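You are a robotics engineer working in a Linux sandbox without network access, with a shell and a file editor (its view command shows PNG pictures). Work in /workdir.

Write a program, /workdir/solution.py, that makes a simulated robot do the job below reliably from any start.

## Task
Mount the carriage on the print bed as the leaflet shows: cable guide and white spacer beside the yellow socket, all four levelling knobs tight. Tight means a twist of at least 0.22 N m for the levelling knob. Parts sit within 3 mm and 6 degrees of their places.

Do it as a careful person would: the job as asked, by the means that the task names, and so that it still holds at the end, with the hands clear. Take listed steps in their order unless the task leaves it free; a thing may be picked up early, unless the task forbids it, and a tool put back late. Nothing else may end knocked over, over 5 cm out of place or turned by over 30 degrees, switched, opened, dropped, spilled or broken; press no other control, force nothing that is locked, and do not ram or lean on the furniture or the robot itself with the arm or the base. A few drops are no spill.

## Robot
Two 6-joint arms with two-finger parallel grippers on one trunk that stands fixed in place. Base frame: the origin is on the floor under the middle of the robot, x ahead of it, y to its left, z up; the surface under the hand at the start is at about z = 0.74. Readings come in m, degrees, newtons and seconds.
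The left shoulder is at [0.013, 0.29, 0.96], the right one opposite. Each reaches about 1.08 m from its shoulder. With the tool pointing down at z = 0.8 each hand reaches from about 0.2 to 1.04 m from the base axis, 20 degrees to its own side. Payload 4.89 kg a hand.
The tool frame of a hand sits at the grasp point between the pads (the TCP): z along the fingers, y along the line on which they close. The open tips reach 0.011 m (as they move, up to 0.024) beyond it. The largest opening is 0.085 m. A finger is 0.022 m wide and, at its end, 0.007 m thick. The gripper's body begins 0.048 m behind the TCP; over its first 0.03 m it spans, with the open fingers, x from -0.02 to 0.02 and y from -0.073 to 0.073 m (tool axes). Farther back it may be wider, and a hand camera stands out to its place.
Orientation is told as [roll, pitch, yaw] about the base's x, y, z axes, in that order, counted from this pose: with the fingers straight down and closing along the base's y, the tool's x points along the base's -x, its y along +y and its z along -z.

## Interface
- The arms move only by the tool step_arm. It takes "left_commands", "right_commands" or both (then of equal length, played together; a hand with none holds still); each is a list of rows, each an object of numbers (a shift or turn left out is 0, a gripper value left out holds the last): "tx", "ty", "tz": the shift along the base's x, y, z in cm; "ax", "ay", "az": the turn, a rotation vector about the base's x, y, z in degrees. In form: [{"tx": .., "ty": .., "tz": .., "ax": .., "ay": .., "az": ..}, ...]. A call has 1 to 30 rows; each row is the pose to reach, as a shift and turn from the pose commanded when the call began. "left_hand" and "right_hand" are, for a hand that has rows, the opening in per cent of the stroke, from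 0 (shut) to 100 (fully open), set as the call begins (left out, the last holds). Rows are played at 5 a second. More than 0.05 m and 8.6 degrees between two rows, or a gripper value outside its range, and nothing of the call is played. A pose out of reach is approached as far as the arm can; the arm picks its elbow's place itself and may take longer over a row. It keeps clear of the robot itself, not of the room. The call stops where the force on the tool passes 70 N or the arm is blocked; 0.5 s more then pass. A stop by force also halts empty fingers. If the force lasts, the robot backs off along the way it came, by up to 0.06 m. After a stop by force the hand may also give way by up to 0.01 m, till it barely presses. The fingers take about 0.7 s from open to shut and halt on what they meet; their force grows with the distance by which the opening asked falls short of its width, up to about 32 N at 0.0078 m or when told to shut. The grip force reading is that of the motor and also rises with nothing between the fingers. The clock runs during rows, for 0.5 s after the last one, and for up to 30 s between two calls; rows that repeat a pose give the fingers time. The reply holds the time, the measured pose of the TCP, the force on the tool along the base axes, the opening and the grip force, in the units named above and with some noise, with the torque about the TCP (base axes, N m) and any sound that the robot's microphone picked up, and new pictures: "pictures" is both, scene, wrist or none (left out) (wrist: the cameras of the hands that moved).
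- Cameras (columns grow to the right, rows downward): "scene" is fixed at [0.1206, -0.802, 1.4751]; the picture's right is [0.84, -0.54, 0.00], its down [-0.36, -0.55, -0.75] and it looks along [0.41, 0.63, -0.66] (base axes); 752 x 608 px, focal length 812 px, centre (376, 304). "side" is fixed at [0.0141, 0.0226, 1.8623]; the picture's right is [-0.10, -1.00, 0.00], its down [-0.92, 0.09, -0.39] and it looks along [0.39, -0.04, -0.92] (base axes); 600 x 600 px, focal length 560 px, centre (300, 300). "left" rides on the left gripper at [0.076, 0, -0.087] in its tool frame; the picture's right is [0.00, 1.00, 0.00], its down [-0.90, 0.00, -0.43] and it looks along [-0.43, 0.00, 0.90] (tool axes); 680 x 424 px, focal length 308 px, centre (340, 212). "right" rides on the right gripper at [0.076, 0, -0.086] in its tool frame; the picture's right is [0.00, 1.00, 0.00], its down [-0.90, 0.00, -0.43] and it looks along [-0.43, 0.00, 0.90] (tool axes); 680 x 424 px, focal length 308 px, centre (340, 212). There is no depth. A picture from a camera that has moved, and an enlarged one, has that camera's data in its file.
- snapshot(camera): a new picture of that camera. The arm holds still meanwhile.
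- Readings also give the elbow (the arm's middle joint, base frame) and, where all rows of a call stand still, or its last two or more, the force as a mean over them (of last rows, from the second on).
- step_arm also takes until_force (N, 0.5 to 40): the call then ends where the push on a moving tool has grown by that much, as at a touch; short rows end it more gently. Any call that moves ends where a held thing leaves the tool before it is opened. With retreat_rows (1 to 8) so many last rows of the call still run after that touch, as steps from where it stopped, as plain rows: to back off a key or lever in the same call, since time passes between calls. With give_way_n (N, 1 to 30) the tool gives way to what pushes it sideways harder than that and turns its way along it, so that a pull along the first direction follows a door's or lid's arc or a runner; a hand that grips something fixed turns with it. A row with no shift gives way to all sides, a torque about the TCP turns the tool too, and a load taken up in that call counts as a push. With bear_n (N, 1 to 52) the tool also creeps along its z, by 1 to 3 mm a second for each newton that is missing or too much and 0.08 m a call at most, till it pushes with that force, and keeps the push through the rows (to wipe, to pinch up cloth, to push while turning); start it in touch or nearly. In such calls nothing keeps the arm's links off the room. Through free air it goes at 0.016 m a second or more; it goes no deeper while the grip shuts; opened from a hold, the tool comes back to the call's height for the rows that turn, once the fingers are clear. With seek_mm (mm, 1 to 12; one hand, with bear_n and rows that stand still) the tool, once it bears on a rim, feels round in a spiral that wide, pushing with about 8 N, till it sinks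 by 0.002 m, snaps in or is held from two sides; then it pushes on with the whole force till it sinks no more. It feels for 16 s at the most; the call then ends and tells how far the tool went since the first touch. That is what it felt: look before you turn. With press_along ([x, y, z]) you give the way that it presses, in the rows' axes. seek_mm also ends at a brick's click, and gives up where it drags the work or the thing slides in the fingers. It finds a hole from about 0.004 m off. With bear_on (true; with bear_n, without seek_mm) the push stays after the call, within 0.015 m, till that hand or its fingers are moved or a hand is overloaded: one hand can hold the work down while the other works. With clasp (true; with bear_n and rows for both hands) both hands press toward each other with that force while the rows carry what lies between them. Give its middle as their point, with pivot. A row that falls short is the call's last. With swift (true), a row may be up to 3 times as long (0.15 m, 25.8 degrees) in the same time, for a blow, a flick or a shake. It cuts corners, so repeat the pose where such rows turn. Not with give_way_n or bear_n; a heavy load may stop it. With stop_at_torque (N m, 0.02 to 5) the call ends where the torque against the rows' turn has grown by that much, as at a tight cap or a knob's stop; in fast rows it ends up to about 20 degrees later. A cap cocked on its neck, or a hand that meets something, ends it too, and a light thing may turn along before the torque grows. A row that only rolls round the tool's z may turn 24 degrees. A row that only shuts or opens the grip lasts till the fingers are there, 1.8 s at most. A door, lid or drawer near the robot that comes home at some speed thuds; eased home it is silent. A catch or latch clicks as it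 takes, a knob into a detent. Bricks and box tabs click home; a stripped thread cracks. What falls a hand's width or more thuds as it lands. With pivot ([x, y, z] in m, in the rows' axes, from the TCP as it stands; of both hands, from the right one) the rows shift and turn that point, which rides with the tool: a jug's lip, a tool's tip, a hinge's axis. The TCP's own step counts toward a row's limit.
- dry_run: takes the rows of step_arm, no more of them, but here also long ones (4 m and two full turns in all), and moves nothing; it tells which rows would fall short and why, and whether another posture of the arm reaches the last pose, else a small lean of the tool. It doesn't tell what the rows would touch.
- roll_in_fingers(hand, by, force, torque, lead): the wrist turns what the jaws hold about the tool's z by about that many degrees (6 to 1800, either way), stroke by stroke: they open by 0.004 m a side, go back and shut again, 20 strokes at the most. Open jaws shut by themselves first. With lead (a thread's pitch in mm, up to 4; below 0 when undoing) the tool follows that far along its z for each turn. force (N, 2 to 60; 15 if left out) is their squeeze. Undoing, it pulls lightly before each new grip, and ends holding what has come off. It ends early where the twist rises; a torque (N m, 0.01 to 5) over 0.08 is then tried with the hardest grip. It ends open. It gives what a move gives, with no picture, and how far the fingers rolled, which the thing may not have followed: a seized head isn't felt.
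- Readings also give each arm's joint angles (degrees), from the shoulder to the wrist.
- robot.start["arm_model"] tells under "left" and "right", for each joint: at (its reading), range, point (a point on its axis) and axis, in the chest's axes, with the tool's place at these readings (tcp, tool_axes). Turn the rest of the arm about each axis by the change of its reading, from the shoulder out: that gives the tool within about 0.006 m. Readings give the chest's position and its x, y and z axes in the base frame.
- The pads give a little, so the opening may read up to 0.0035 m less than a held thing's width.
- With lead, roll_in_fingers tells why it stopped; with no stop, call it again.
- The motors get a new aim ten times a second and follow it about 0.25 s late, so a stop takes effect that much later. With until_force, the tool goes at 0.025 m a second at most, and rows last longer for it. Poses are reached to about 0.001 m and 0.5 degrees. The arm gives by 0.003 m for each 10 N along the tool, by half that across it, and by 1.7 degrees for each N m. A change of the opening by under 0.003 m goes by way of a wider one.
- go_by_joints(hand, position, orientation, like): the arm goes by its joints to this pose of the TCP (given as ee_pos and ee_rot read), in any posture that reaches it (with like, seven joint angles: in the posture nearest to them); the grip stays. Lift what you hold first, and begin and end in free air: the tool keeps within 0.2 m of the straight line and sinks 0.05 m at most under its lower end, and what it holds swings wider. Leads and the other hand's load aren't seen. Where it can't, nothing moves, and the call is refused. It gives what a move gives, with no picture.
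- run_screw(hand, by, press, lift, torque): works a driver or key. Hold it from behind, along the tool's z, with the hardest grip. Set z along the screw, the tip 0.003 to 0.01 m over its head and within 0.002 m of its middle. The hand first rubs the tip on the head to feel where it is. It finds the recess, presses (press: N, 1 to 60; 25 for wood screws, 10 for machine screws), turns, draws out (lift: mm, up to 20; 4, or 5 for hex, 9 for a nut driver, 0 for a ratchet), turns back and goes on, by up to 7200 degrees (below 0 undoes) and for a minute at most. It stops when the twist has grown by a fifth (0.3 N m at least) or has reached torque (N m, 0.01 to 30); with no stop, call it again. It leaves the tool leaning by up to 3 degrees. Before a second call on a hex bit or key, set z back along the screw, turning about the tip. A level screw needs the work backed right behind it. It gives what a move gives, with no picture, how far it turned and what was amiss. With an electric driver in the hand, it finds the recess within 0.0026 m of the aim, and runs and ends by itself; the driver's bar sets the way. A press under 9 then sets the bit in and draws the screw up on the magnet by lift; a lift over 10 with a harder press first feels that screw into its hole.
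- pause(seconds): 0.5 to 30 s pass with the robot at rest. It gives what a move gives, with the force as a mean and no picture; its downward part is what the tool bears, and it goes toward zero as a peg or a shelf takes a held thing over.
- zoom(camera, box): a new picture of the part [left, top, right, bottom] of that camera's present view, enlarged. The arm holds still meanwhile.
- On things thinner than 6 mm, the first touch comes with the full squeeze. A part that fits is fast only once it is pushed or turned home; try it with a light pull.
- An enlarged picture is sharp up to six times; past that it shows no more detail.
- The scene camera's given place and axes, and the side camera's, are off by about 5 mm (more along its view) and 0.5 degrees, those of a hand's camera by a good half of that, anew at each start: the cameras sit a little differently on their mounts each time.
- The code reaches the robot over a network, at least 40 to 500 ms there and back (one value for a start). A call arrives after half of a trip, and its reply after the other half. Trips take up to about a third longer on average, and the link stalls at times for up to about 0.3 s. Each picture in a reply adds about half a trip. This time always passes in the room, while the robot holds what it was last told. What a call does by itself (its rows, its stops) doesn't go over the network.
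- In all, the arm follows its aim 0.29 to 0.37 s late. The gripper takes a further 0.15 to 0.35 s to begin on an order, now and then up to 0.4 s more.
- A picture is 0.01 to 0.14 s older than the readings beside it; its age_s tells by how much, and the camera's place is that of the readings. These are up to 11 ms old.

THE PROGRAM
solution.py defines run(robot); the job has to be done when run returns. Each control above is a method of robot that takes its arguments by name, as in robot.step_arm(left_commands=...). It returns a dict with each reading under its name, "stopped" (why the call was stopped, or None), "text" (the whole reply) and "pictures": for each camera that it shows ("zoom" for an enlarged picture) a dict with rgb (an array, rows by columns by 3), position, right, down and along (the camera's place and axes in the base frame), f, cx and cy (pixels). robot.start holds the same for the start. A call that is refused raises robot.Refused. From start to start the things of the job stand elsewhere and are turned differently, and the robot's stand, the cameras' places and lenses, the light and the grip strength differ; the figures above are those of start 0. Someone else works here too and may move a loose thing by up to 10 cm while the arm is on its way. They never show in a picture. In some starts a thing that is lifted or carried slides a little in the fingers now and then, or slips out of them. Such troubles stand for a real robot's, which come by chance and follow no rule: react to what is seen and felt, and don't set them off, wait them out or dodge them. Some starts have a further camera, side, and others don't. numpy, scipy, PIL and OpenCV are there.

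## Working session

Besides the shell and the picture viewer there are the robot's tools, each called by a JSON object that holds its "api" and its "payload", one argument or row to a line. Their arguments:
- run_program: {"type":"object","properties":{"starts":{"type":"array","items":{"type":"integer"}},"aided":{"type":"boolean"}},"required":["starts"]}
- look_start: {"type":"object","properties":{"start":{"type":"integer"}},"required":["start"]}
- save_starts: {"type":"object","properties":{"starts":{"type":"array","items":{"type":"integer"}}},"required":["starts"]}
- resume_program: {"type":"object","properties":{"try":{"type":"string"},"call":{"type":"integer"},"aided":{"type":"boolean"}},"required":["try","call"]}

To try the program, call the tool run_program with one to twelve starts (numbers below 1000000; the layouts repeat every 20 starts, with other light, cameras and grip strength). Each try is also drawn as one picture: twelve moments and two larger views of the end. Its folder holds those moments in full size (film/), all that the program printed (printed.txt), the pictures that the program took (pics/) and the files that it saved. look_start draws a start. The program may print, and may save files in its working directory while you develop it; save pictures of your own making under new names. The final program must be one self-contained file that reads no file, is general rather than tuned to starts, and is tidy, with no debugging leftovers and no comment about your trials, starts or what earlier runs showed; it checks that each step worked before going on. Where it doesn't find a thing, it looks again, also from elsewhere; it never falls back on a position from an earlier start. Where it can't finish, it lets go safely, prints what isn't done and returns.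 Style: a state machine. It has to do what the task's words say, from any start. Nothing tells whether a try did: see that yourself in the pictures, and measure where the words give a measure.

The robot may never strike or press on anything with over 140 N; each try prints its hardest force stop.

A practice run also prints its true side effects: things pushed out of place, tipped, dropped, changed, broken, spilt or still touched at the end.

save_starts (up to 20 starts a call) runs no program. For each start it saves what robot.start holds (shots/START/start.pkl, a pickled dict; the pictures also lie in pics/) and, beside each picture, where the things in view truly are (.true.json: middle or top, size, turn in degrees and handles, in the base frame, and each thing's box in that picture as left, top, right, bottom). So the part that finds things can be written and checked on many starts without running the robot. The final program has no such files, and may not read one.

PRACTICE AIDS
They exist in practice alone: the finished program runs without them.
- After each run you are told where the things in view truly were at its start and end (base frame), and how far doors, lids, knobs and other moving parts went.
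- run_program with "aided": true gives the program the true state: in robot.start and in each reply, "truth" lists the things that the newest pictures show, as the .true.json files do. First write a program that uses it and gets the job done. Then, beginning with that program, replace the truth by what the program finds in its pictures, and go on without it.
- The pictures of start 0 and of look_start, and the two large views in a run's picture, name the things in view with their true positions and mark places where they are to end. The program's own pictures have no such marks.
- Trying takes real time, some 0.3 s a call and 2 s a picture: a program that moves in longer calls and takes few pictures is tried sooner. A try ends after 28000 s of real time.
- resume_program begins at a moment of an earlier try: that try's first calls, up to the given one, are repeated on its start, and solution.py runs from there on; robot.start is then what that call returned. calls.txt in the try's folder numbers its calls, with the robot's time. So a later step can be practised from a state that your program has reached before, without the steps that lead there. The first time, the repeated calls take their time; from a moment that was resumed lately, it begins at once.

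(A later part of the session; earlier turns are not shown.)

```bash
cd /workdir; ls; ls src dev; wc -l src/*.py solution.py; cat src/a_geometry.py
```

```text
dev
pics
runs
shots
solution.py
src
start0
dev:
base.py
build.py
core0.py
devlog.py
exp007.py
exp012.py
exp019.py
exp021.py
fit1.py
lay.py
lib.py
mont.py
py
runv.py
sub.py
survey.py
t1.py
t10.py
t11.py
t2.py
t3.py
t4.py
t5.py
t6.py
t7.py
t8.py
t9.py
truth.py
util.py

src:
a_geometry.py
b_vision.py
c_hand.py
d_scene.py
e_job.py
   289 src/a_geometry.py
   290 src/b_vision.py
   194 src/c_hand.py
   379 src/d_scene.py
   444 src/e_job.py
  1636 solution.py
  3232 total
"""Mount the carriage on the print bed as the leaflet shows.

Lengths are in mm and angles in degrees; the robot's own units are met in Hand and View only.
A frame is a 4 x 4 matrix. A stance is [x, y, z, yaw, pitch, roll] of a hand's grasp point; its yaw
is not wrapped, so it also tells how the wrist is wound. At a stance with all angles zero the fingers
point down, close along y, and the camera stands out toward -x.
"""
import heapq
from dataclasses import dataclass, replace
from enum import Enum, auto
from functools import lru_cache, partial
from itertools import islice, product
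from typing import Callable

import cv2
import numpy as np
from numpy.linalg import inv, norm
from scipy.linalg import block_diag
from scipy.optimize import least_squares
from scipy.spatial.transform import Rotation


class Trouble(Exception):
    """Something did not go as planned."""


# ---------------------------------------------------------------- frames and solids

UP = np.array([0.0, 0.0, 1.0])


def frame_at(x=0.0, y=0.0, z=0.0, yaw=0.0, pitch=0.0, roll=0.0):
    frame = np.eye(4)
    frame[:3, :3] = Rotation.from_euler("ZYX", [yaw, pitch, roll], degrees=True).as_matrix()
    frame[:3, 3] = x, y, z
    return frame


def stance_of(frame):
    return np.r_[frame[:3, 3], Rotation.from_matrix(frame[:3, :3]).as_euler("ZYX", degrees=True)]


def yaw_of(frame):
    return np.degrees(np.arctan2(frame[1, 0], frame[0, 0]))


def tilt_of(frame):
    return np.degrees(np.arccos(np.clip(frame[2, 2], -1, 1)))


def apply(frame, points):
    return np.asarray(points, float) @ frame[:3, :3].T + frame[:3, 3]


def nudged(frame, step):
    """The frame shifted by step[:3] and turned about its origin by the rotation vector step[3:]."""
    moved = frame.copy()
    moved[:3, :3] = Rotation.from_rotvec(step[3:], degrees=True).as_matrix() @ frame[:3, :3]
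    moved[:3, 3] += step[:3]
    return moved


def shifted(stance, shift):
    return stance + np.r_[shift, 0, 0, 0]


def raised(stance, height):
    return shifted(stance, height * UP)


def on_sight(eye, point, height):
    """Where the line from the eye through the point is at this height."""
    return eye + (point - eye) * (height - eye[2]) / (point[2] - eye[2])


def unit(vector):
    return vector / norm(vector)


def wrap(angle, period=360.0):
    return (angle + period / 2) % period - period / 2


def heading(yaw):
    return np.array([np.cos(np.radians(yaw)), np.sin(np.radians(yaw)), 0.0])


@dataclass(frozen=True)
class Prism:
    """An upright box with rounded corners; with a wall, only a rim of that thickness."""
    x: float
    y: float
    half_x: float
    half_y: float
    low: float
    high: float
    radius: float = 0.5
    wall: float = 0.0

    def side_distance(self, points):
        dx = abs(points[..., 0] - self.x) - self.half_x + self.radius
        dy = abs(points[..., 1] - self.y) - self.half_y + self.radius
        return np.hypot(np.maximum(dx, 0), np.maximum(dy, 0)) + np.minimum(np.maximum(dx, dy), 0) - self.radius

    def distance(self, points):
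        side = self.side_distance(points)
        if self.wall:
            side = abs(side + self.wall / 2) - self.wall / 2
        up = np.maximum(self.low - points[..., 2], points[..., 2] - self.high)
        return np.hypot(np.maximum(side, 0), np.maximum(up, 0)) + np.minimum(np.maximum(side, up), 0)

    def outline(self, spacing):
        """Points round the outline at height zero, and their outward normals."""
        signs = [(1, 1), (-1, 1), (-1, -1), (1, -1)]
        corners = np.array([(self.x + a * (self.half_x - self.radius), self.y + b * (self.half_y - self.radius), 0)
                            for a, b in signs])
        centres, angles = [], []
        for quarter, (corner, following) in enumerate(zip(corners, np.roll(corners, -1, axis=0))):
            for share in evenly(max(1, round(np.pi / 2 * self.radius / spacing))):
                centres.append(corner)
                angles.append(90 * (quarter + share))
            for share in evenly(round(norm(following - corner) / spacing)):
                centres.append(corner + share * (following - corner))
                angles.append(90 * (quarter + 1))
        normals = np.array([heading(angle) for angle in angles])
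        return np.array(centres) + self.radius * normals, normals


def evenly(count):
    return (np.arange(count) + 0.5) / max(count, 1)


def disc(x, y, radius, low, high):
    return Prism(x, y, radius, radius, low, high, radius)


@dataclass(frozen=True)
class Shape:
    """Prisms with bevelled rims, and the mouths (x, y, z, radius) of the holes through them."""
    prisms: tuple
    holes: tuple = ()
    bevel: float = 0.0

    def distance(self, points):
        return np.min([prism.distance(points) for prism in self.prisms], axis=0)

    @property
    def height(self):
        return max(prism.high for prism in self.prisms)

    @property
    @lru_cache(maxsize=None)
    def skin(self):
        """Points all over the sides, closer together on small prisms."""
        points = []
        for prism in self.prisms:
            spacing = max(3.0, min(prism.half_x, prism.half_y) / 2)
            levels = np.linspace(prism.low, prism.high, 2 + int((prism.high - prism.low) / (4 * spacing)))
            points += [prism.outline(spacing)[0] + z * UP for z in levels]
        return np.vstack(points)

    @property
    def span(self):
        return norm(self.skin[:, :2], axis=1).max()

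    def edges(self, eye):
        """Points and directions along the rims, the holes and the contours as seen from the eye."""
        spacing = 0.6 + self.span / 60
        points, directions = [], []
        for prism in self.prisms:
            rim, normals = prism.outline(spacing)
            for z, inward in ((prism.low, 1), (prism.high, -1)):
                free = self.distance(rim + 0.5 * normals + (z + 0.5 * inward) * UP) > 0
                points.append((rim + z * UP + self.bevel * (inward * UP - normals))[free])
                directions.append(np.cross(UP, normals[free]))
            facing = np.sum((eye - rim) * normals, axis=1) > 0
            levels = prism.low + (prism.high - prism.low) * evenly(round((prism.high - prism.low) / spacing))
            for i in np.flatnonzero(facing != np.roll(facing, 1)):
                points.append((rim[i] + rim[i - 1]) / 2 + levels[:, None] * UP)
                directions.append(np.tile(UP, (len(levels), 1)))
        for x, y, z, radius in self.holes:
            rim, normals = disc(x, y, radius, z, z).outline(0.6)
            points.append(rim + z * UP)
            directions.append(np.cross(UP, normals))
        return np.vstack(points), np.vstack(directions)


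@dataclass(eq=False)
class Thing:
    shape: Shape
    frame: np.ndarray

    @property
    def place(self):
        return self.frame[:3, 3]

    @property
    def middle(self):
        return apply(self.frame, UP * self.shape.height / 2)

    @property
    def skin(self):
        return apply(self.frame, self.shape.skin)

    def distance(self, points):
        return self.shape.distance(apply(inv(self.frame), points))

    def at(self, frame):
        return replace(self, frame=frame)

    def along_sight(self, eye, rise):
        """The thing that much higher, on the line of sight from the eye."""
        return self.at(frame_at(*(on_sight(eye, self.middle, self.middle[2] + rise) - self.middle)) @ self.frame)


class Obstacles:
    def __init__(self, things):
        self.things = things
        self.skin = np.vstack([thing.skin for thing in things])

    def gap(self, *movers):
        """The least distance from any of the movers to any obstacle."""
        skin = np.vstack([mover.skin for mover in movers])
        return min(*(mover.distance(self.skin).min() for mover in movers),
                   *(thing.distance(skin).min() for thing in self.things))


def hidden(points, eye, things):
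    """Which points do the things hide from the eye?"""
    ranges = norm(eye - points, axis=1)
    gone, covered = np.full(len(points), 0.5), np.zeros(len(points), bool)
    for _ in range(30):
        going = ~covered & (gone < ranges)
        sights = points[going] + (gone / ranges)[going, None] * (eye - points[going])
        room = np.min([thing.distance(sights) + 1.2 * thing.shape.bevel for thing in things], axis=0)
        covered[going] = room < -0.15
        gone[going] += np.maximum(room, np.minimum(0.5 * gone[going], 2.5))
    return covered


# ---------------------------------------------------------------- the things of the job

TABLE_GUESS = 740.0
BED_THICKNESS = 7.0
TRAY_FLOOR = 4.0
LINE_HALF, LINE_HEIGHT = 105.37, 0.8      # the white line printed round the bed
STUD_TOP = 35.7
STUDS = ((-80, 80), (80, 80), (80, -80), (-80, -80))      # the first is beside the socket
SOCKET = Prism(-49, 102, 9, 6, 0, 8)
CARRIAGE_SEAT, KNOB_SEAT = 18.0, 22.0
THREAD_PITCH, THREAD_LENGTH = 0.8, 4.8
WHEELS = tuple(product((-30, 30), (-45, 45)))
LEAFLET_HALF, LEAFLET_SLOPE = 210.0, 63.0

BED = Shape((Prism(0, 0, 110, 110, -BED_THICKNESS, 0), SOCKET, *(disc(x, y, 2.5, 0, STUD_TOP) for x, y in STUDS)))
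TABLE = Shape((Prism(700, 0, 600, 900, -100, 0),))
TRAY = Shape((Prism(0, 0, 125, 125, 0, 12, radius=14, wall=4.5), Prism(0, 0, 122, 122, 0, TRAY_FLOOR, 11)), bevel=0.8)
# With a margin all round; its x runs up the slope.
LEAFLET = Shape((Prism(152, 0, 155, LEAFLET_HALF + 9, -6, 9), Prism(200, 0, 100, LEAFLET_HALF + 9, -150, 0)))
GUIDE = Shape((Prism(0, 0.5, 12, 11.5, 0, 3, 2.5), Prism(0, 23, 12, 11, 0, 3),
               Prism(-8.5, 24, 3.5, 10, 0, 15, 1), Prism(8.5, 24, 3.5, 10, 0, 15, 1)),
              ((0, 0, 0, 2.9), (0, 0, 3, 2.9)))
WHITE_SPACER = Shape((disc(0, 0, 7.9, 0, 15),), ((0, 0, 0, 3.1), (0, 0, 15, 3.1)), 0.15)
ORANGE_SPACER = Shape((disc(0, 0, 7.9, 0, 18),), ((0, 0, 0, 3.1), (0, 0, 18, 3.1)), 0.15)
KNOB = Shape((disc(0, 0, 19.7, 3.8, 15), disc(0, 0, 6.8, 0, 3.8)), ((0, 0, 0, 3), (0, 0, 15, 3.4)))
CARRIAGE = Shape((Prism(0, -80, 93, 13, 0, 4, 6), Prism(0, 80, 93, 13, 0, 4, 6), Prism(0, 0, 44, 67, 0, 4),
                  Prism(0, 0, 10, 21, 4, 22, 1), *(disc(x, y, 12, 7, 13) for x, y in WHEELS)),
                 tuple((x, y, 4, 3.1) for x, y in STUDS))

FINGER_HALF = 11.0


def finger_length(opening):
    """How far the tips reach beyond the grasp point."""
    return float(np.interp(opening, [17, 30, 47, 65, 85], [24.2, 23.5, 21.2, 17.2, 10.8]))


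@lru_cache(maxsize=None)
def fingers(opening):
    inner, tip = opening / 2, -finger_length(opening)
    return Shape(tuple(prism for side in (-1, 1) for prism in (
        Prism(0, side * (inner + 3.5), FINGER_HALF, 3.5, tip, tip + 38),
        Prism(0, side * (inner + 12), 9, 4.5, tip + 16, tip + 38),
        Prism(0, side * (inner + 17), 19.5, 15, tip + 38, 60))))


# Palm, gripper body, camera and wrist.
HAND_BODY = Shape((Prism(0, 0, 20, 70, 48, 90, 10), disc(0, 0, 45, 66, 160),
                   Prism(-72, 0, 34, 25, 72, 135, 5), disc(0, 0, 62, 160, 300)))
```

```bash
cd /workdir; cat src/b_vision.py
```

```text
# ---------------------------------------------------------------- pictures

def camera_frame(picture):
    frame = np.eye(4)
    frame[:3, :3] = np.column_stack([picture[axis] for axis in ("right", "down", "along")])
    frame[:3, 3] = 1000 * np.asarray(picture["position"])
    return frame


class View:
    """A hand camera's picture, with the hand's frame at that moment."""

    def __init__(self, picture, stated_mount, mount_error, opening):
        self.rgb = np.asarray(picture["rgb"], np.float32)
        self.focal, self.centre = picture["f"], np.array([picture["cx"], picture["cy"]])
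        self.stated = camera_frame(picture)
        self.hand = self.stated @ inv(stated_mount)
        self.fingers = Thing(fingers(round(opening)), self.hand)
        self.fields = {}
        self.remount(mount_error)

    def remount(self, mount_error):
        self.camera = self.stated @ nudged(np.eye(4), mount_error)
        self.eye = self.camera[:3, 3]

    def project(self, points):
        seen = (points - self.eye) @ self.camera[:3, :3]
        return seen[..., :2] / np.maximum(seen[..., 2:], 1.0) * self.focal + self.centre

    def shows(self, points):
        pixels = self.project(points)
        return np.all((pixels > 2) & (pixels < np.array(self.rgb.shape[1::-1]) - 2), axis=-1)

    def tinted(self, tint, behind=()):
        """The tint of each pixel; NaN on the hand and on the things given."""
        image = tint(*np.moveaxis(np.log(cv2.GaussianBlur(self.rgb, (0, 0), 0.7) + 8), 2, 0))
        covered = np.zeros(image.shape, np.uint8)
        for thing in (self.fingers, Thing(Shape(HAND_BODY.prisms[:1]), self.hand), *behind):
            for prism in thing.shape.prisms:
                pixels = self.project(apply(thing.frame, Shape((prism,)).skin))
                cv2.fillConvexPoly(covered, cv2.convexHull(np.clip(pixels, -3e4, 3e4).astype(np.int32)), 1)
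        return np.where(cv2.dilate(covered, np.ones((7, 7), np.uint8)), np.float32("nan"), image)

    def edge_field(self, blur, tint=None):
        """Edges, of all colours or of one tint, in double-angle form: about one long whatever their contrast."""
        blur = round(blur, 1)
        if (blur, tint) not in self.fields:
            image = np.log(self.rgb + 12)
            image = cv2.GaussianBlur(0.2 * tint(*np.moveaxis(image, 2, 0)) if tint else image, (0, 0), blur)
            gx, gy = (np.atleast_3d(cv2.Sobel(image, -1, *order)) * blur / 8 for order in ((1, 0), (0, 1)))
            xx, yy, xy = (gx * gx).sum(2), (gy * gy).sum(2), (gx * gy).sum(2)
            level = 3.7 * cv2.GaussianBlur(xx + yy, (0, 0), 2.5 * blur) + 0.05 ** 2
            self.fields[blur, tint] = np.dstack([(xx - yy) / level, 2 * xy / level]).astype(np.float32)
        return self.fields[blur, tint]


def read(image, pixels, outside=np.nan):
    """The image's values at a two-dimensional array of pixel positions."""
    return cv2.remap(image, (pixels - 0.5).astype(np.float32), None, cv2.INTER_LINEAR, borderValue=(outside,) * 4)


# ---------------------------------------------------------------- finding things by their colours

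@dataclass(frozen=True, eq=False)
class Pattern:
    """Pairs of points, of which the first has more of the tint than the second."""
    tint: Callable
    pairs: np.ndarray
    yaws: tuple
    cell: float
    enough: float


def pairs_across(prism, inside, outside, spacing):
    """Pairs over a prism's outline; inside and outside each give a distance from it and a height."""
    rim, normals = prism.outline(spacing)
    return np.stack([rim - inside[0] * normals + inside[1] * UP, rim + outside[0] * normals + outside[1] * UP], axis=1)


def leaflet_pairs():
    front = [((7, y, 14), (-8, y, 0)) for y in np.linspace(-200, 200, 20)]
    rise = np.tan(np.radians(LEAFLET_SLOPE))
    ends = [((z / rise, side * (LEAFLET_HALF - 5), z), (z / rise, side * (LEAFLET_HALF + 9), z))
            for side in (-1, 1) for z in (14, 28, 42, 56)]
    return np.array(front + ends)


def carriage_pairs():
    pairs = [pairs_across(Prism(0, 0, 10, 21, 0, 0), (4, 22), (12, 4), 14)]
    for x, y in WHEELS:
        ring = disc(x, y, 9, 0, 0)
        pairs += [pairs_across(ring, (0, 13), (-5.5, 13), 14), pairs_across(ring, (0, 13), (8, 4), 14)]
    bars = [((x, y * 55, 4), (x, y * 80, 4)) for x in (-85, -65, 65, 85) for y in (-1, 1)]
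    return np.vstack([*pairs, bars])


def dark(red, green, blue):
    return -green / 0.5


def warm(red, green, blue):
    return np.maximum(red - np.maximum(green, np.percentile(green, 75) - 0.8), 0.2) / 0.35


def bluish(red, green, blue):
    return np.clip((blue - red - 0.35) / 0.4, 0, 1)


def pale(red, green, blue):
    white = np.minimum(red, blue)
    return np.maximum(white, np.percentile(white, 75)) / 0.35


def not_wood(red, green, blue):
    return (blue - red) / 0.2


BED_PATTERN = Pattern(dark, pairs_across(BED.prisms[0], (11, 0), (7, -3), 22), tuple(range(0, 90, 3)), 3, 0.8)
TRAY_PATTERN = Pattern(not_wood, pairs_across(TRAY.prisms[0], (4, 11), (6, 6), 22), tuple(range(0, 90, 2)), 2.5, 0.7)
LEAFLET_PATTERN = Pattern(not_wood, leaflet_pairs(), tuple(range(-40, 41, 2)), 4, 0.75)
CARRIAGE_PATTERN = Pattern(dark, carriage_pairs(), tuple(range(0, 180, 3)), 3, 0.48)
GUIDE_PATTERN = Pattern(bluish, pairs_across(Prism(0, 0, 12, 22.5, 0, 0, 5), (4, 3), (7, 6), 7), tuple(range(0, 180, 10)), 2, 0.65)
WHITE_PATTERN = Pattern(pale, pairs_across(WHITE_SPACER.prisms[0], (2.5, 15), (11, 8), 4), (0,), 1, 0.72)
ORANGE_PATTERN = Pattern(warm, pairs_across(ORANGE_SPACER.prisms[0], (2.5, 13), (11, 9), 4), (0,), 1, 0.7)
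KNOB_PATTERN = Pattern(warm, pairs_across(KNOB.prisms[0], (4, 15), (8, 12), 8), (0,), 2, 0.7)


def search(view, pattern, centre, half, behind=()):
    """Frames at the centre's height where the pattern matches, each with its score, the best first."""
    image = view.tinted(pattern.tint, behind)
    radius = norm(pattern.pairs[..., :2], axis=-1).max()
    cells, pad = int(half / pattern.cell), int(radius / pattern.cell) + 1
    line = np.arange(-cells - pad, cells + pad + 1) * pattern.cell
    grid = np.stack([*np.meshgrid(line, line, indexing="ij"), np.zeros((len(line),) * 2)], axis=-1) + centre
    planes = {z: read(image, view.project(grid + z * UP)) for z in np.unique(pattern.pairs[..., 2])}
    grounds = {z: np.nan_to_num(plane, nan=np.nanmedian(image)) for z, plane in planes.items()}
    size = 2 * cells + 1
    scores = np.zeros((len(pattern.yaws), size, size), np.float32)
    for score, yaw in zip(scores, pattern.yaws):
        corners = np.rint(apply(frame_at(yaw=yaw), pattern.pairs)[..., :2] / pattern.cell).astype(int) + pad
        for corner, heights in zip(corners, pattern.pairs[..., 2]):
            more, less = (layers[z][i:i + size, j:j + size] for layers, (i, j), z in zip((planes, grounds), corner, heights))
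            score += np.fmin(np.fmax(more - less, 0), 1) / len(pattern.pairs)
    found = []
    best = scores.max(axis=0)
    grid = grid[pad:-pad, pad:-pad]
    while best.max() >= pattern.enough and len(found) < 12:
        peak = np.unravel_index(best.argmax(), best.shape)
        near = norm(grid - grid[peak], axis=-1) < radius
        weights = np.maximum(scores[:, near] - (best[peak] - 0.1), 0)
        yaws = np.array(pattern.yaws, float)
        close = abs(yaws - yaws[scores[(..., *peak)].argmax()]) < 25
        weights[~close] = 0
        place = np.average(grid[near], axis=0, weights=weights.sum(axis=0))
        found.append((frame_at(*place, np.average(yaws, weights=weights.sum(axis=1))), float(best[peak])))
        best[near] = 0
    return found


# ---------------------------------------------------------------- measuring things by their edges

def refine(view, thing, spread, axes=np.eye(3), others=(), coarsest=2.0, tint=None):
    """Slide a thing's edges onto those in the picture; gives the thing and how well they agree, 0 to 1.

    spread: how far it may be off, in shifts along and turns about the axes; zero holds that fixed.
    """
    spread = np.asarray(spread, float)
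    basis = (block_diag(axes, axes) * spread)[:, spread > 0]
    count = basis.shape[1]
    moves = np.array(list(product((0, -1, 1), repeat=count)))
    offset, agreement = np.zeros(count), 0.0
    pixels_per_mm = view.focal / norm(thing.middle - view.eye)
    for step in coarsest / 2 ** np.arange(round(np.log2(coarsest * 8)) + 1):
        frame = nudged(thing.frame, basis @ offset)
        own, directions = thing.shape.edges(apply(inv(frame), view.eye))
        points = apply(frame, own)
        visible = view.shows(points) & ~hidden(points, view.eye, [thing.at(frame), view.fingers, *others])
        if visible.sum() < 25:
            return thing, 0.0
        own, directions = own[visible], directions[visible]
        field = view.edge_field(max(1.0, 0.7 * max(step, 0.25) * pixels_per_mm), tint)
        for _ in range(5):
            frame = nudged(thing.frame, basis @ offset)
            pixels = view.project(apply(frame, own))
            along = view.project(apply(frame, own + 0.1 * directions)) - pixels
            angle = np.arctan2(along[:, 0], -along[:, 1])
            slopes = np.stack([view.project(apply(nudged(frame, 0.01 * column), own)) - pixels
                               for column in basis.T], axis=-1) / 0.01
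            across = np.cos(angle)[:, None] * slopes[:, 0] + np.sin(angle)[:, None] * slopes[:, 1]
            stiffness = across.T @ across / len(own) / (step * pixels_per_mm) ** 2 + 2 * np.eye(count)
            values, vectors = np.linalg.eigh(stiffness)
            trials = moves @ (0.7 * vectors / np.sqrt(values)).T
            seen = read(field, pixels + np.einsum("pij,tj->tpi", slopes, trials), 0.0)
            scores = np.minimum(seen[..., 0] * np.cos(2 * angle) + seen[..., 1] * np.sin(2 * angle), 1).mean(axis=1)
            best = np.argmax(scores - 0.01 * np.sum((offset + trials) ** 2, axis=1))
            offset, agreement = offset + trials[best], float(scores[best])
            if best == 0:
                break
    return thing.at(nudged(thing.frame, basis @ offset)), agreement


# ---------------------------------------------------------------- measuring the bed by its white line

LINE_NORMALS = np.repeat([heading(90 * side) for side in range(4)], 60, axis=0)
LINE_POINTS = (LINE_HALF * LINE_NORMALS + LINE_HEIGHT * UP
               + np.tile(np.linspace(-97, 97, 60), 4)[:, None] * np.cross(UP, LINE_NORMALS))


def firmness(index):
    """How many of these points of the line fix the bed in its less well fixed direction."""
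    return int(np.count_nonzero(LINE_NORMALS[index, :2].round(), axis=0).min())


def trace_line(view, bed, span, others=()):
    """Which points of the line are seen within the span of where they should be, and at which pixels."""
    points, normals = apply(bed, LINE_POINTS), LINE_NORMALS @ bed[:3, :3].T
    reach = round(10 * span)
    offsets = np.arange(-reach - 70, reach + 26) / 10
    red = cv2.GaussianBlur(view.rgb[..., 0], (0, 0), 0.7)
    profiles = read(red, view.project(points[:, None] + offsets[:, None] * normals[:, None]))
    windows = np.lib.stride_tricks.sliding_window_view(profiles, 96, axis=1)
    # The line is dark on both sides. A wide span takes in the bed's bright edge too, which has the line inside it.
    inner = windows[..., :50].max(axis=-1) if span > 3 else windows[..., 48:51].min(axis=-1)
    flanks = np.maximum(inner, windows[..., 90:93].min(axis=-1))
    contrast = np.nan_to_num((windows[..., 70] - flanks) / (flanks + 15), nan=-1)
    ranking = np.minimum(contrast, 0.6) - offsets[70:-25] / 50 if span > 3 else contrast
    best = (np.arange(len(points)), ranking.argmax(axis=1))
    good = (contrast[best] > 0.25) & (best[1] > 1) & (best[1] < 2 * reach - 1)
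    good &= ~hidden(points, view.eye, [view.fingers, *others])
    core = np.nan_to_num(windows[best][:, 55:86])
    weights = np.maximum(core - (core.max(axis=1) + np.nan_to_num(flanks[best]))[:, None] / 2, 0) + 1e-6
    offset = offsets[best[1] + 70] + weights @ np.arange(-15, 16) / 10 / weights.sum(axis=1)
    return np.flatnonzero(good), view.project(points + offset[:, None] * normals)[good]


def line_misses(view, bed, traced):
    """How far, in mm as seen, the traced points lie beside the line."""
    index, pixels = traced
    points = apply(bed, LINE_POINTS[index])
    expected = view.project(points)
    along = view.project(apply(bed, LINE_POINTS[index] + np.cross(UP, LINE_NORMALS[index]))) - expected
    miss = pixels - expected
    across = (miss[:, 0] * along[:, 1] - miss[:, 1] * along[:, 0]) / norm(along, axis=1)
    return across * norm(points - view.eye, axis=1) / view.focal


def fit_bed(view, bed, others=(), spans=(15, 6, 3, 1.5), sink=0.0):
    """The bed's frame, and the points of the line that agree with it."""
    spread = np.array([spans[0], spans[0], sink, 0, 0, spans[0] / 2])
    step = np.zeros(6)
    for span in spans:
        traced = trace_line(view, nudged(bed, step * spread), span, others)
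        step = least_squares(lambda s: np.r_[line_misses(view, nudged(bed, s * spread), traced), 0.2 * s], step,
                             loss="soft_l1" if span > 4 else "cauchy", f_scale=0.3).x
    bed = nudged(bed, step * spread)
    return bed, traced[0][abs(line_misses(view, bed, traced)) < 0.4]


def calibrate(views, bed):
    """The bed's frame and the camera's mount error that explain all views, or None if they disagree."""
    traces = [trace_line(view, fit_bed(view, bed, spans=(15, 6, 4), sink=10)[0], 3) for view in views]

    def frame(values):
        return nudged(bed, np.r_[values[:3], 0, 0, values[3]])

    def misses(values):
        for view in views:
            view.remount(values[4:])
        return [line_misses(view, frame(values), traced) for view, traced in zip(views, traces)]

    values = np.zeros(10)
    for loss, scale in (("soft_l1", 0.7), ("cauchy", 0.2)):
        values = least_squares(lambda v: np.concatenate([*misses(v), 0.02 * v]), values, loss=loss, f_scale=scale).x
        misses(values)
        traces = [trace_line(view, frame(values), 2) for view in views]
    agreeing = sum(np.sum(abs(miss) < 0.3) >= 50 for miss in misses(values))
    log('calib', stance_of(frame(values)), values[4:], [int(np.sum(abs(m) < 0.3)) for m in misses(values)])  #D
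    return (frame(values), values[4:]) if agreeing >= len(views) - 1 else None


def turned_to_socket(view, bed):
    """The bed's frame turned by quarters till the yellow socket is in its place, or None if that is not seen."""
    patch = np.array([[(SOCKET.x + x, SOCKET.y + y, SOCKET.high) for x in (-5, 0, 5)] for y in (-3, 0)])
    image = view.tinted(lambda red, green, blue: (red + green) / 2 - blue)
    frames = [bed @ frame_at(yaw=90 * quarter) for quarter in range(4)]
    yellow = [np.nan_to_num(read(image, view.project(apply(frame, patch)))).mean() for frame in frames]
    log('socket', np.array(yellow))  #D
    return frames[int(np.argmax(yellow))] if max(yellow) > max(0.5, sorted(yellow)[-2] + 0.3) else None
```

```bash
cd /workdir; cat src/c_hand.py
```

```text
# ---------------------------------------------------------------- the arms

WRIST_BACK, WRIST_LINK, ARM_OFFSET, ARM_LENGTH = 242.5, 100.0, 133.0, 808.0
WRIST_LINKS = Shape((Prism(35, 0, 85, 45, -45, 45, 20), disc(WRIST_LINK, 0, 60, -55, ARM_OFFSET + 60)))
WRIST_PLAY = 160.0
FULL_OPENING = 85.5
STILL = np.zeros(6)


def between(start, end, shift=40.0, turn=8.0):
    """Stances from after the start up to the end, in steps no longer than those given."""
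    change = end - start
    count = int(np.ceil(max(norm(change[:3]) / shift, norm(change[3:]) / turn, 1e-6)))
    return list(start + change * np.arange(1, count + 1)[:, None] / count)


def along(route, **steps):
    return [stance for start, end in zip(route, route[1:]) for stance in between(start, end, **steps)]


class Hand:
    """One arm with its gripper, its camera and its load, which is kept in the hand's frame."""

    def __init__(self, robot, side):
        self.robot, self.side = robot, side
        self.outward = 1 if side == "left" else -1
        start = robot.start
        self.shoulder = 1000 * (np.array(start["arm_model"][side]["point"][0]) @ np.array(start["chest axes"])
                                + start["chest position"])
        self.note(start)
        self.lens = start["pictures"][side]
        self.picture_size = np.array(np.shape(self.lens["rgb"])[1::-1])
        self.stated_mount = inv(self.frame) @ camera_frame(self.lens)
        self.mount_error = np.zeros(6)
        self.bed_height = None      # by this arm's readings, once its camera is calibrated
        self.load = None

    def note(self, reply):
        self.reply = reply
        roll, pitch, yaw = self.reading("ee_rot")
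        joints = self.reading("joint angles")
        wound = self.outward * (joints[-1] - joints[0])
        self.stance = np.r_[1000 * self.reading("ee_pos"), wound + wrap(yaw - wound), pitch, roll]
        self.frame = frame_at(*self.stance)
        self.width = 1000 * float(self.reading("width"))
        trace(self)  #D

    def reading(self, name):
        return np.asarray(self.reply[f"{self.side}_{name}"], float)

    def pan(self, stance):
        """The heading of the arm's plane, and how far out in it and how high the wrist is."""
        x, y, z = apply(frame_at(*stance), WRIST_BACK * UP) - self.shoulder
        out = np.sqrt(max(x * x + y * y - ARM_OFFSET ** 2, 0))
        return np.degrees(np.arctan2(y, x) + self.outward * np.arctan2(ARM_OFFSET, out)), out, z

    def may_reach(self, stance):
        pan, out, up = self.pan(stance)
        return (out > np.interp(up, [50, 140], [250, 185]) and np.hypot(out - WRIST_LINK, up) < ARM_LENGTH
                and abs(stance[3] - pan) < WRIST_PLAY)

    def stance_for(self, frame):
        """The stance for a frame, with the wrist wound as little as possible."""
        stance = stance_of(frame)
        pan = self.pan(stance)[0]
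        stance[3] = pan + wrap(stance[3] - pan)
        return stance

    def within_reach(self, stance):
        """The stance, moved toward or away from the shoulder as far as is needed."""
        outward = np.r_[(stance[:3] - self.shoulder)[:2], 0]
        stances = [shifted(stance, outward * share) for share in sorted(np.linspace(-0.4, 0.4, 41), key=abs)]
        return next(filter(self.may_reach, stances), stance)

    @property
    def carried(self):
        return self.load.at(self.frame @ self.load.frame)

    def correct_load_height(self, change):
        """Take the load to be that much higher than was thought, on the camera's line of sight."""
        part = self.carried.along_sight(apply(self.frame, self.stated_mount[:3, 3]), change)
        self.load = part.at(inv(self.frame) @ part.frame)

    def body(self, stance, opening):
        """The fingers, the hand and the links of the wrist at a stance."""
        frame, leftward = frame_at(*stance), heading(self.pan(stance)[0] + 90)
        back, side = unit(np.cross(frame[:3, 2], leftward)), self.outward * leftward
        wrist = frame_at(*apply(frame, WRIST_BACK * UP))
        wrist[:3, :3] = np.column_stack([back, np.cross(side, back), side])
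        return [Thing(fingers(round(opening)), frame), Thing(HAND_BODY, frame), Thing(WRIST_LINKS, wrist)]

    def solids(self, stance):
        """The hand as it is now, with its load, at another stance."""
        return self.body(stance, self.width) + ([self.load.at(frame_at(*stance) @ self.load.frame)] if self.load else [])

    def step_to(self, stance):
        """Shift and rotation vector from the present stance to another; the turn may exceed half a circle."""
        turn = Rotation.from_matrix((frame_at(*stance) @ inv(self.frame))[:3, :3]).as_rotvec(degrees=True)
        if abs(turn[2] - (stance[3] - self.stance[3])) > 180:
            turn -= 360 * unit(turn)
        return np.r_[stance[:3] - self.stance[:3], turn]

    def steps_to(self, stances):
        return [self.step_to(stance) for stance in stances]

    def commands(self, steps):
        rows = [dict(zip(("tx", "ty", "tz", "ax", "ay", "az"), map(float, (*step[:3] / 10, *step[3:])))) for step in steps]
        return {f"{self.side}_commands": rows}

    def reaches(self, route):
        """Ask the robot whether the arm can pass through these stances."""
        text = self.robot.dry_run(**self.commands(self.steps_to(along([self.stance, *route], shift=400, turn=90))))["text"]
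        log('   dry', route[-1], text[text.find('(row'):][:110]) if "fall short" in text else None  #D
        return "fall short" not in text

    def play(self, steps, opening=None, **options):
        """Play rows; tells whether the call was stopped."""
        if opening is not None:
            options[f"{self.side}_hand"] = 100 * min(opening / FULL_OPENING, 1.0)
        self.note(self.robot.step_arm(**self.commands(steps), **options))
        if self.load and self.width < 6:
            self.load = None
            raise Trouble("the part slipped out of the fingers")
        return bool(self.reply["stopped"])

    def go(self, *route, opening=None):
        """Move through free air."""
        stances = along([self.stance, *route]) + [route[-1]] * 2
        for first in range(0, len(stances), 20):
            if self.play(self.steps_to(stances[first:first + 20]), opening):
                raise Trouble(f"the {self.side} hand was stopped on its way")
        if norm((self.stance - route[-1])[:3]) > 8:
            raise Trouble(f"the {self.side} hand fell short of its aim")

    def settle(self, stance, tolerance, points=(-25 * UP,)):
        """Correct the stance till these points of the hand's frame stand within the tolerance, seen from above."""
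        for _ in range(7):
            self.go(stance)
            miss = norm((apply(self.frame, points) - apply(frame_at(*stance), points))[:, :2], axis=1).max()
            if miss < tolerance:
                break
        log('settle', _ + 1, miss)  #D

    def feel(self, stance, force=4.0):
        """Move slowly toward a stance, and stop at a touch."""
        step = max(3.0, norm((stance - self.stance)[:3]) / 28)
        self.play(self.steps_to(between(self.stance, stance, step) + [stance]), until_force=force)

    def seek(self):
        """Press the load down and feel round for the stud."""
        self.play([STILL] * 3, bear_n=8, seek_mm=3, press_along=[0, 0, -1])

    def twist(self, angle, opening, step=24.0, lead=0.0, **options):
        """Set the fingers, give them time, and turn about the upright; tells whether that was stopped."""
        end = np.array([0, 0, lead * angle / 360, 0, 0, angle])
        return self.play([STILL] * 5 + between(STILL, end, turn=step), opening, **options)

    def wring(self, angle):
        """Turn a little about the upright; gives the torque against that."""
        self.play([np.array([0, 0, 0, 0, 0, share * angle]) for share in (1 / 3, 2 / 3, 1, 1, 1)])
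        return -np.sign(angle) * self.reading("ft_torque")[2]

    def grip(self, opening):
        self.play([STILL], opening)

    def release(self, opening):
        self.load = None
        self.grip(opening)

    def pixels(self, stance, points):
        seen = apply(inv(frame_at(*stance) @ self.stated_mount), points)
        return seen[:, :2] / np.maximum(seen[:, 2:], 1.0) * self.lens["f"] + (self.lens["cx"], self.lens["cy"])

    def would_see(self, stance, points, things):
        pixels = self.pixels(stance, points)
        eye = (frame_at(*stance) @ self.stated_mount)[:3, 3]
        return np.all((pixels > 15) & (pixels < self.picture_size - 15), axis=1) & ~hidden(points, eye, things)

    def look(self, points=None):
        """A picture; with points, one enlarged to hold just those."""
        if points is None:
            reply = self.robot.snapshot(camera=self.side)
            picture = reply["pictures"][self.side]
        else:
            pixels = self.pixels(self.stance, points)
            low = np.clip(pixels.min(axis=0) - 25, 0, self.picture_size - 40)
            high = np.clip(pixels.max(axis=0) + 25, low + 40, self.picture_size)
            reply = self.robot.zoom(camera=self.side, box=[int(edge) for edge in (*low, *high)])
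            picture = reply["pictures"]["zoom"]
        view = View(picture, self.stated_mount, self.mount_error, self.width)
        keep(view, self, reply)  #D
        return view
```

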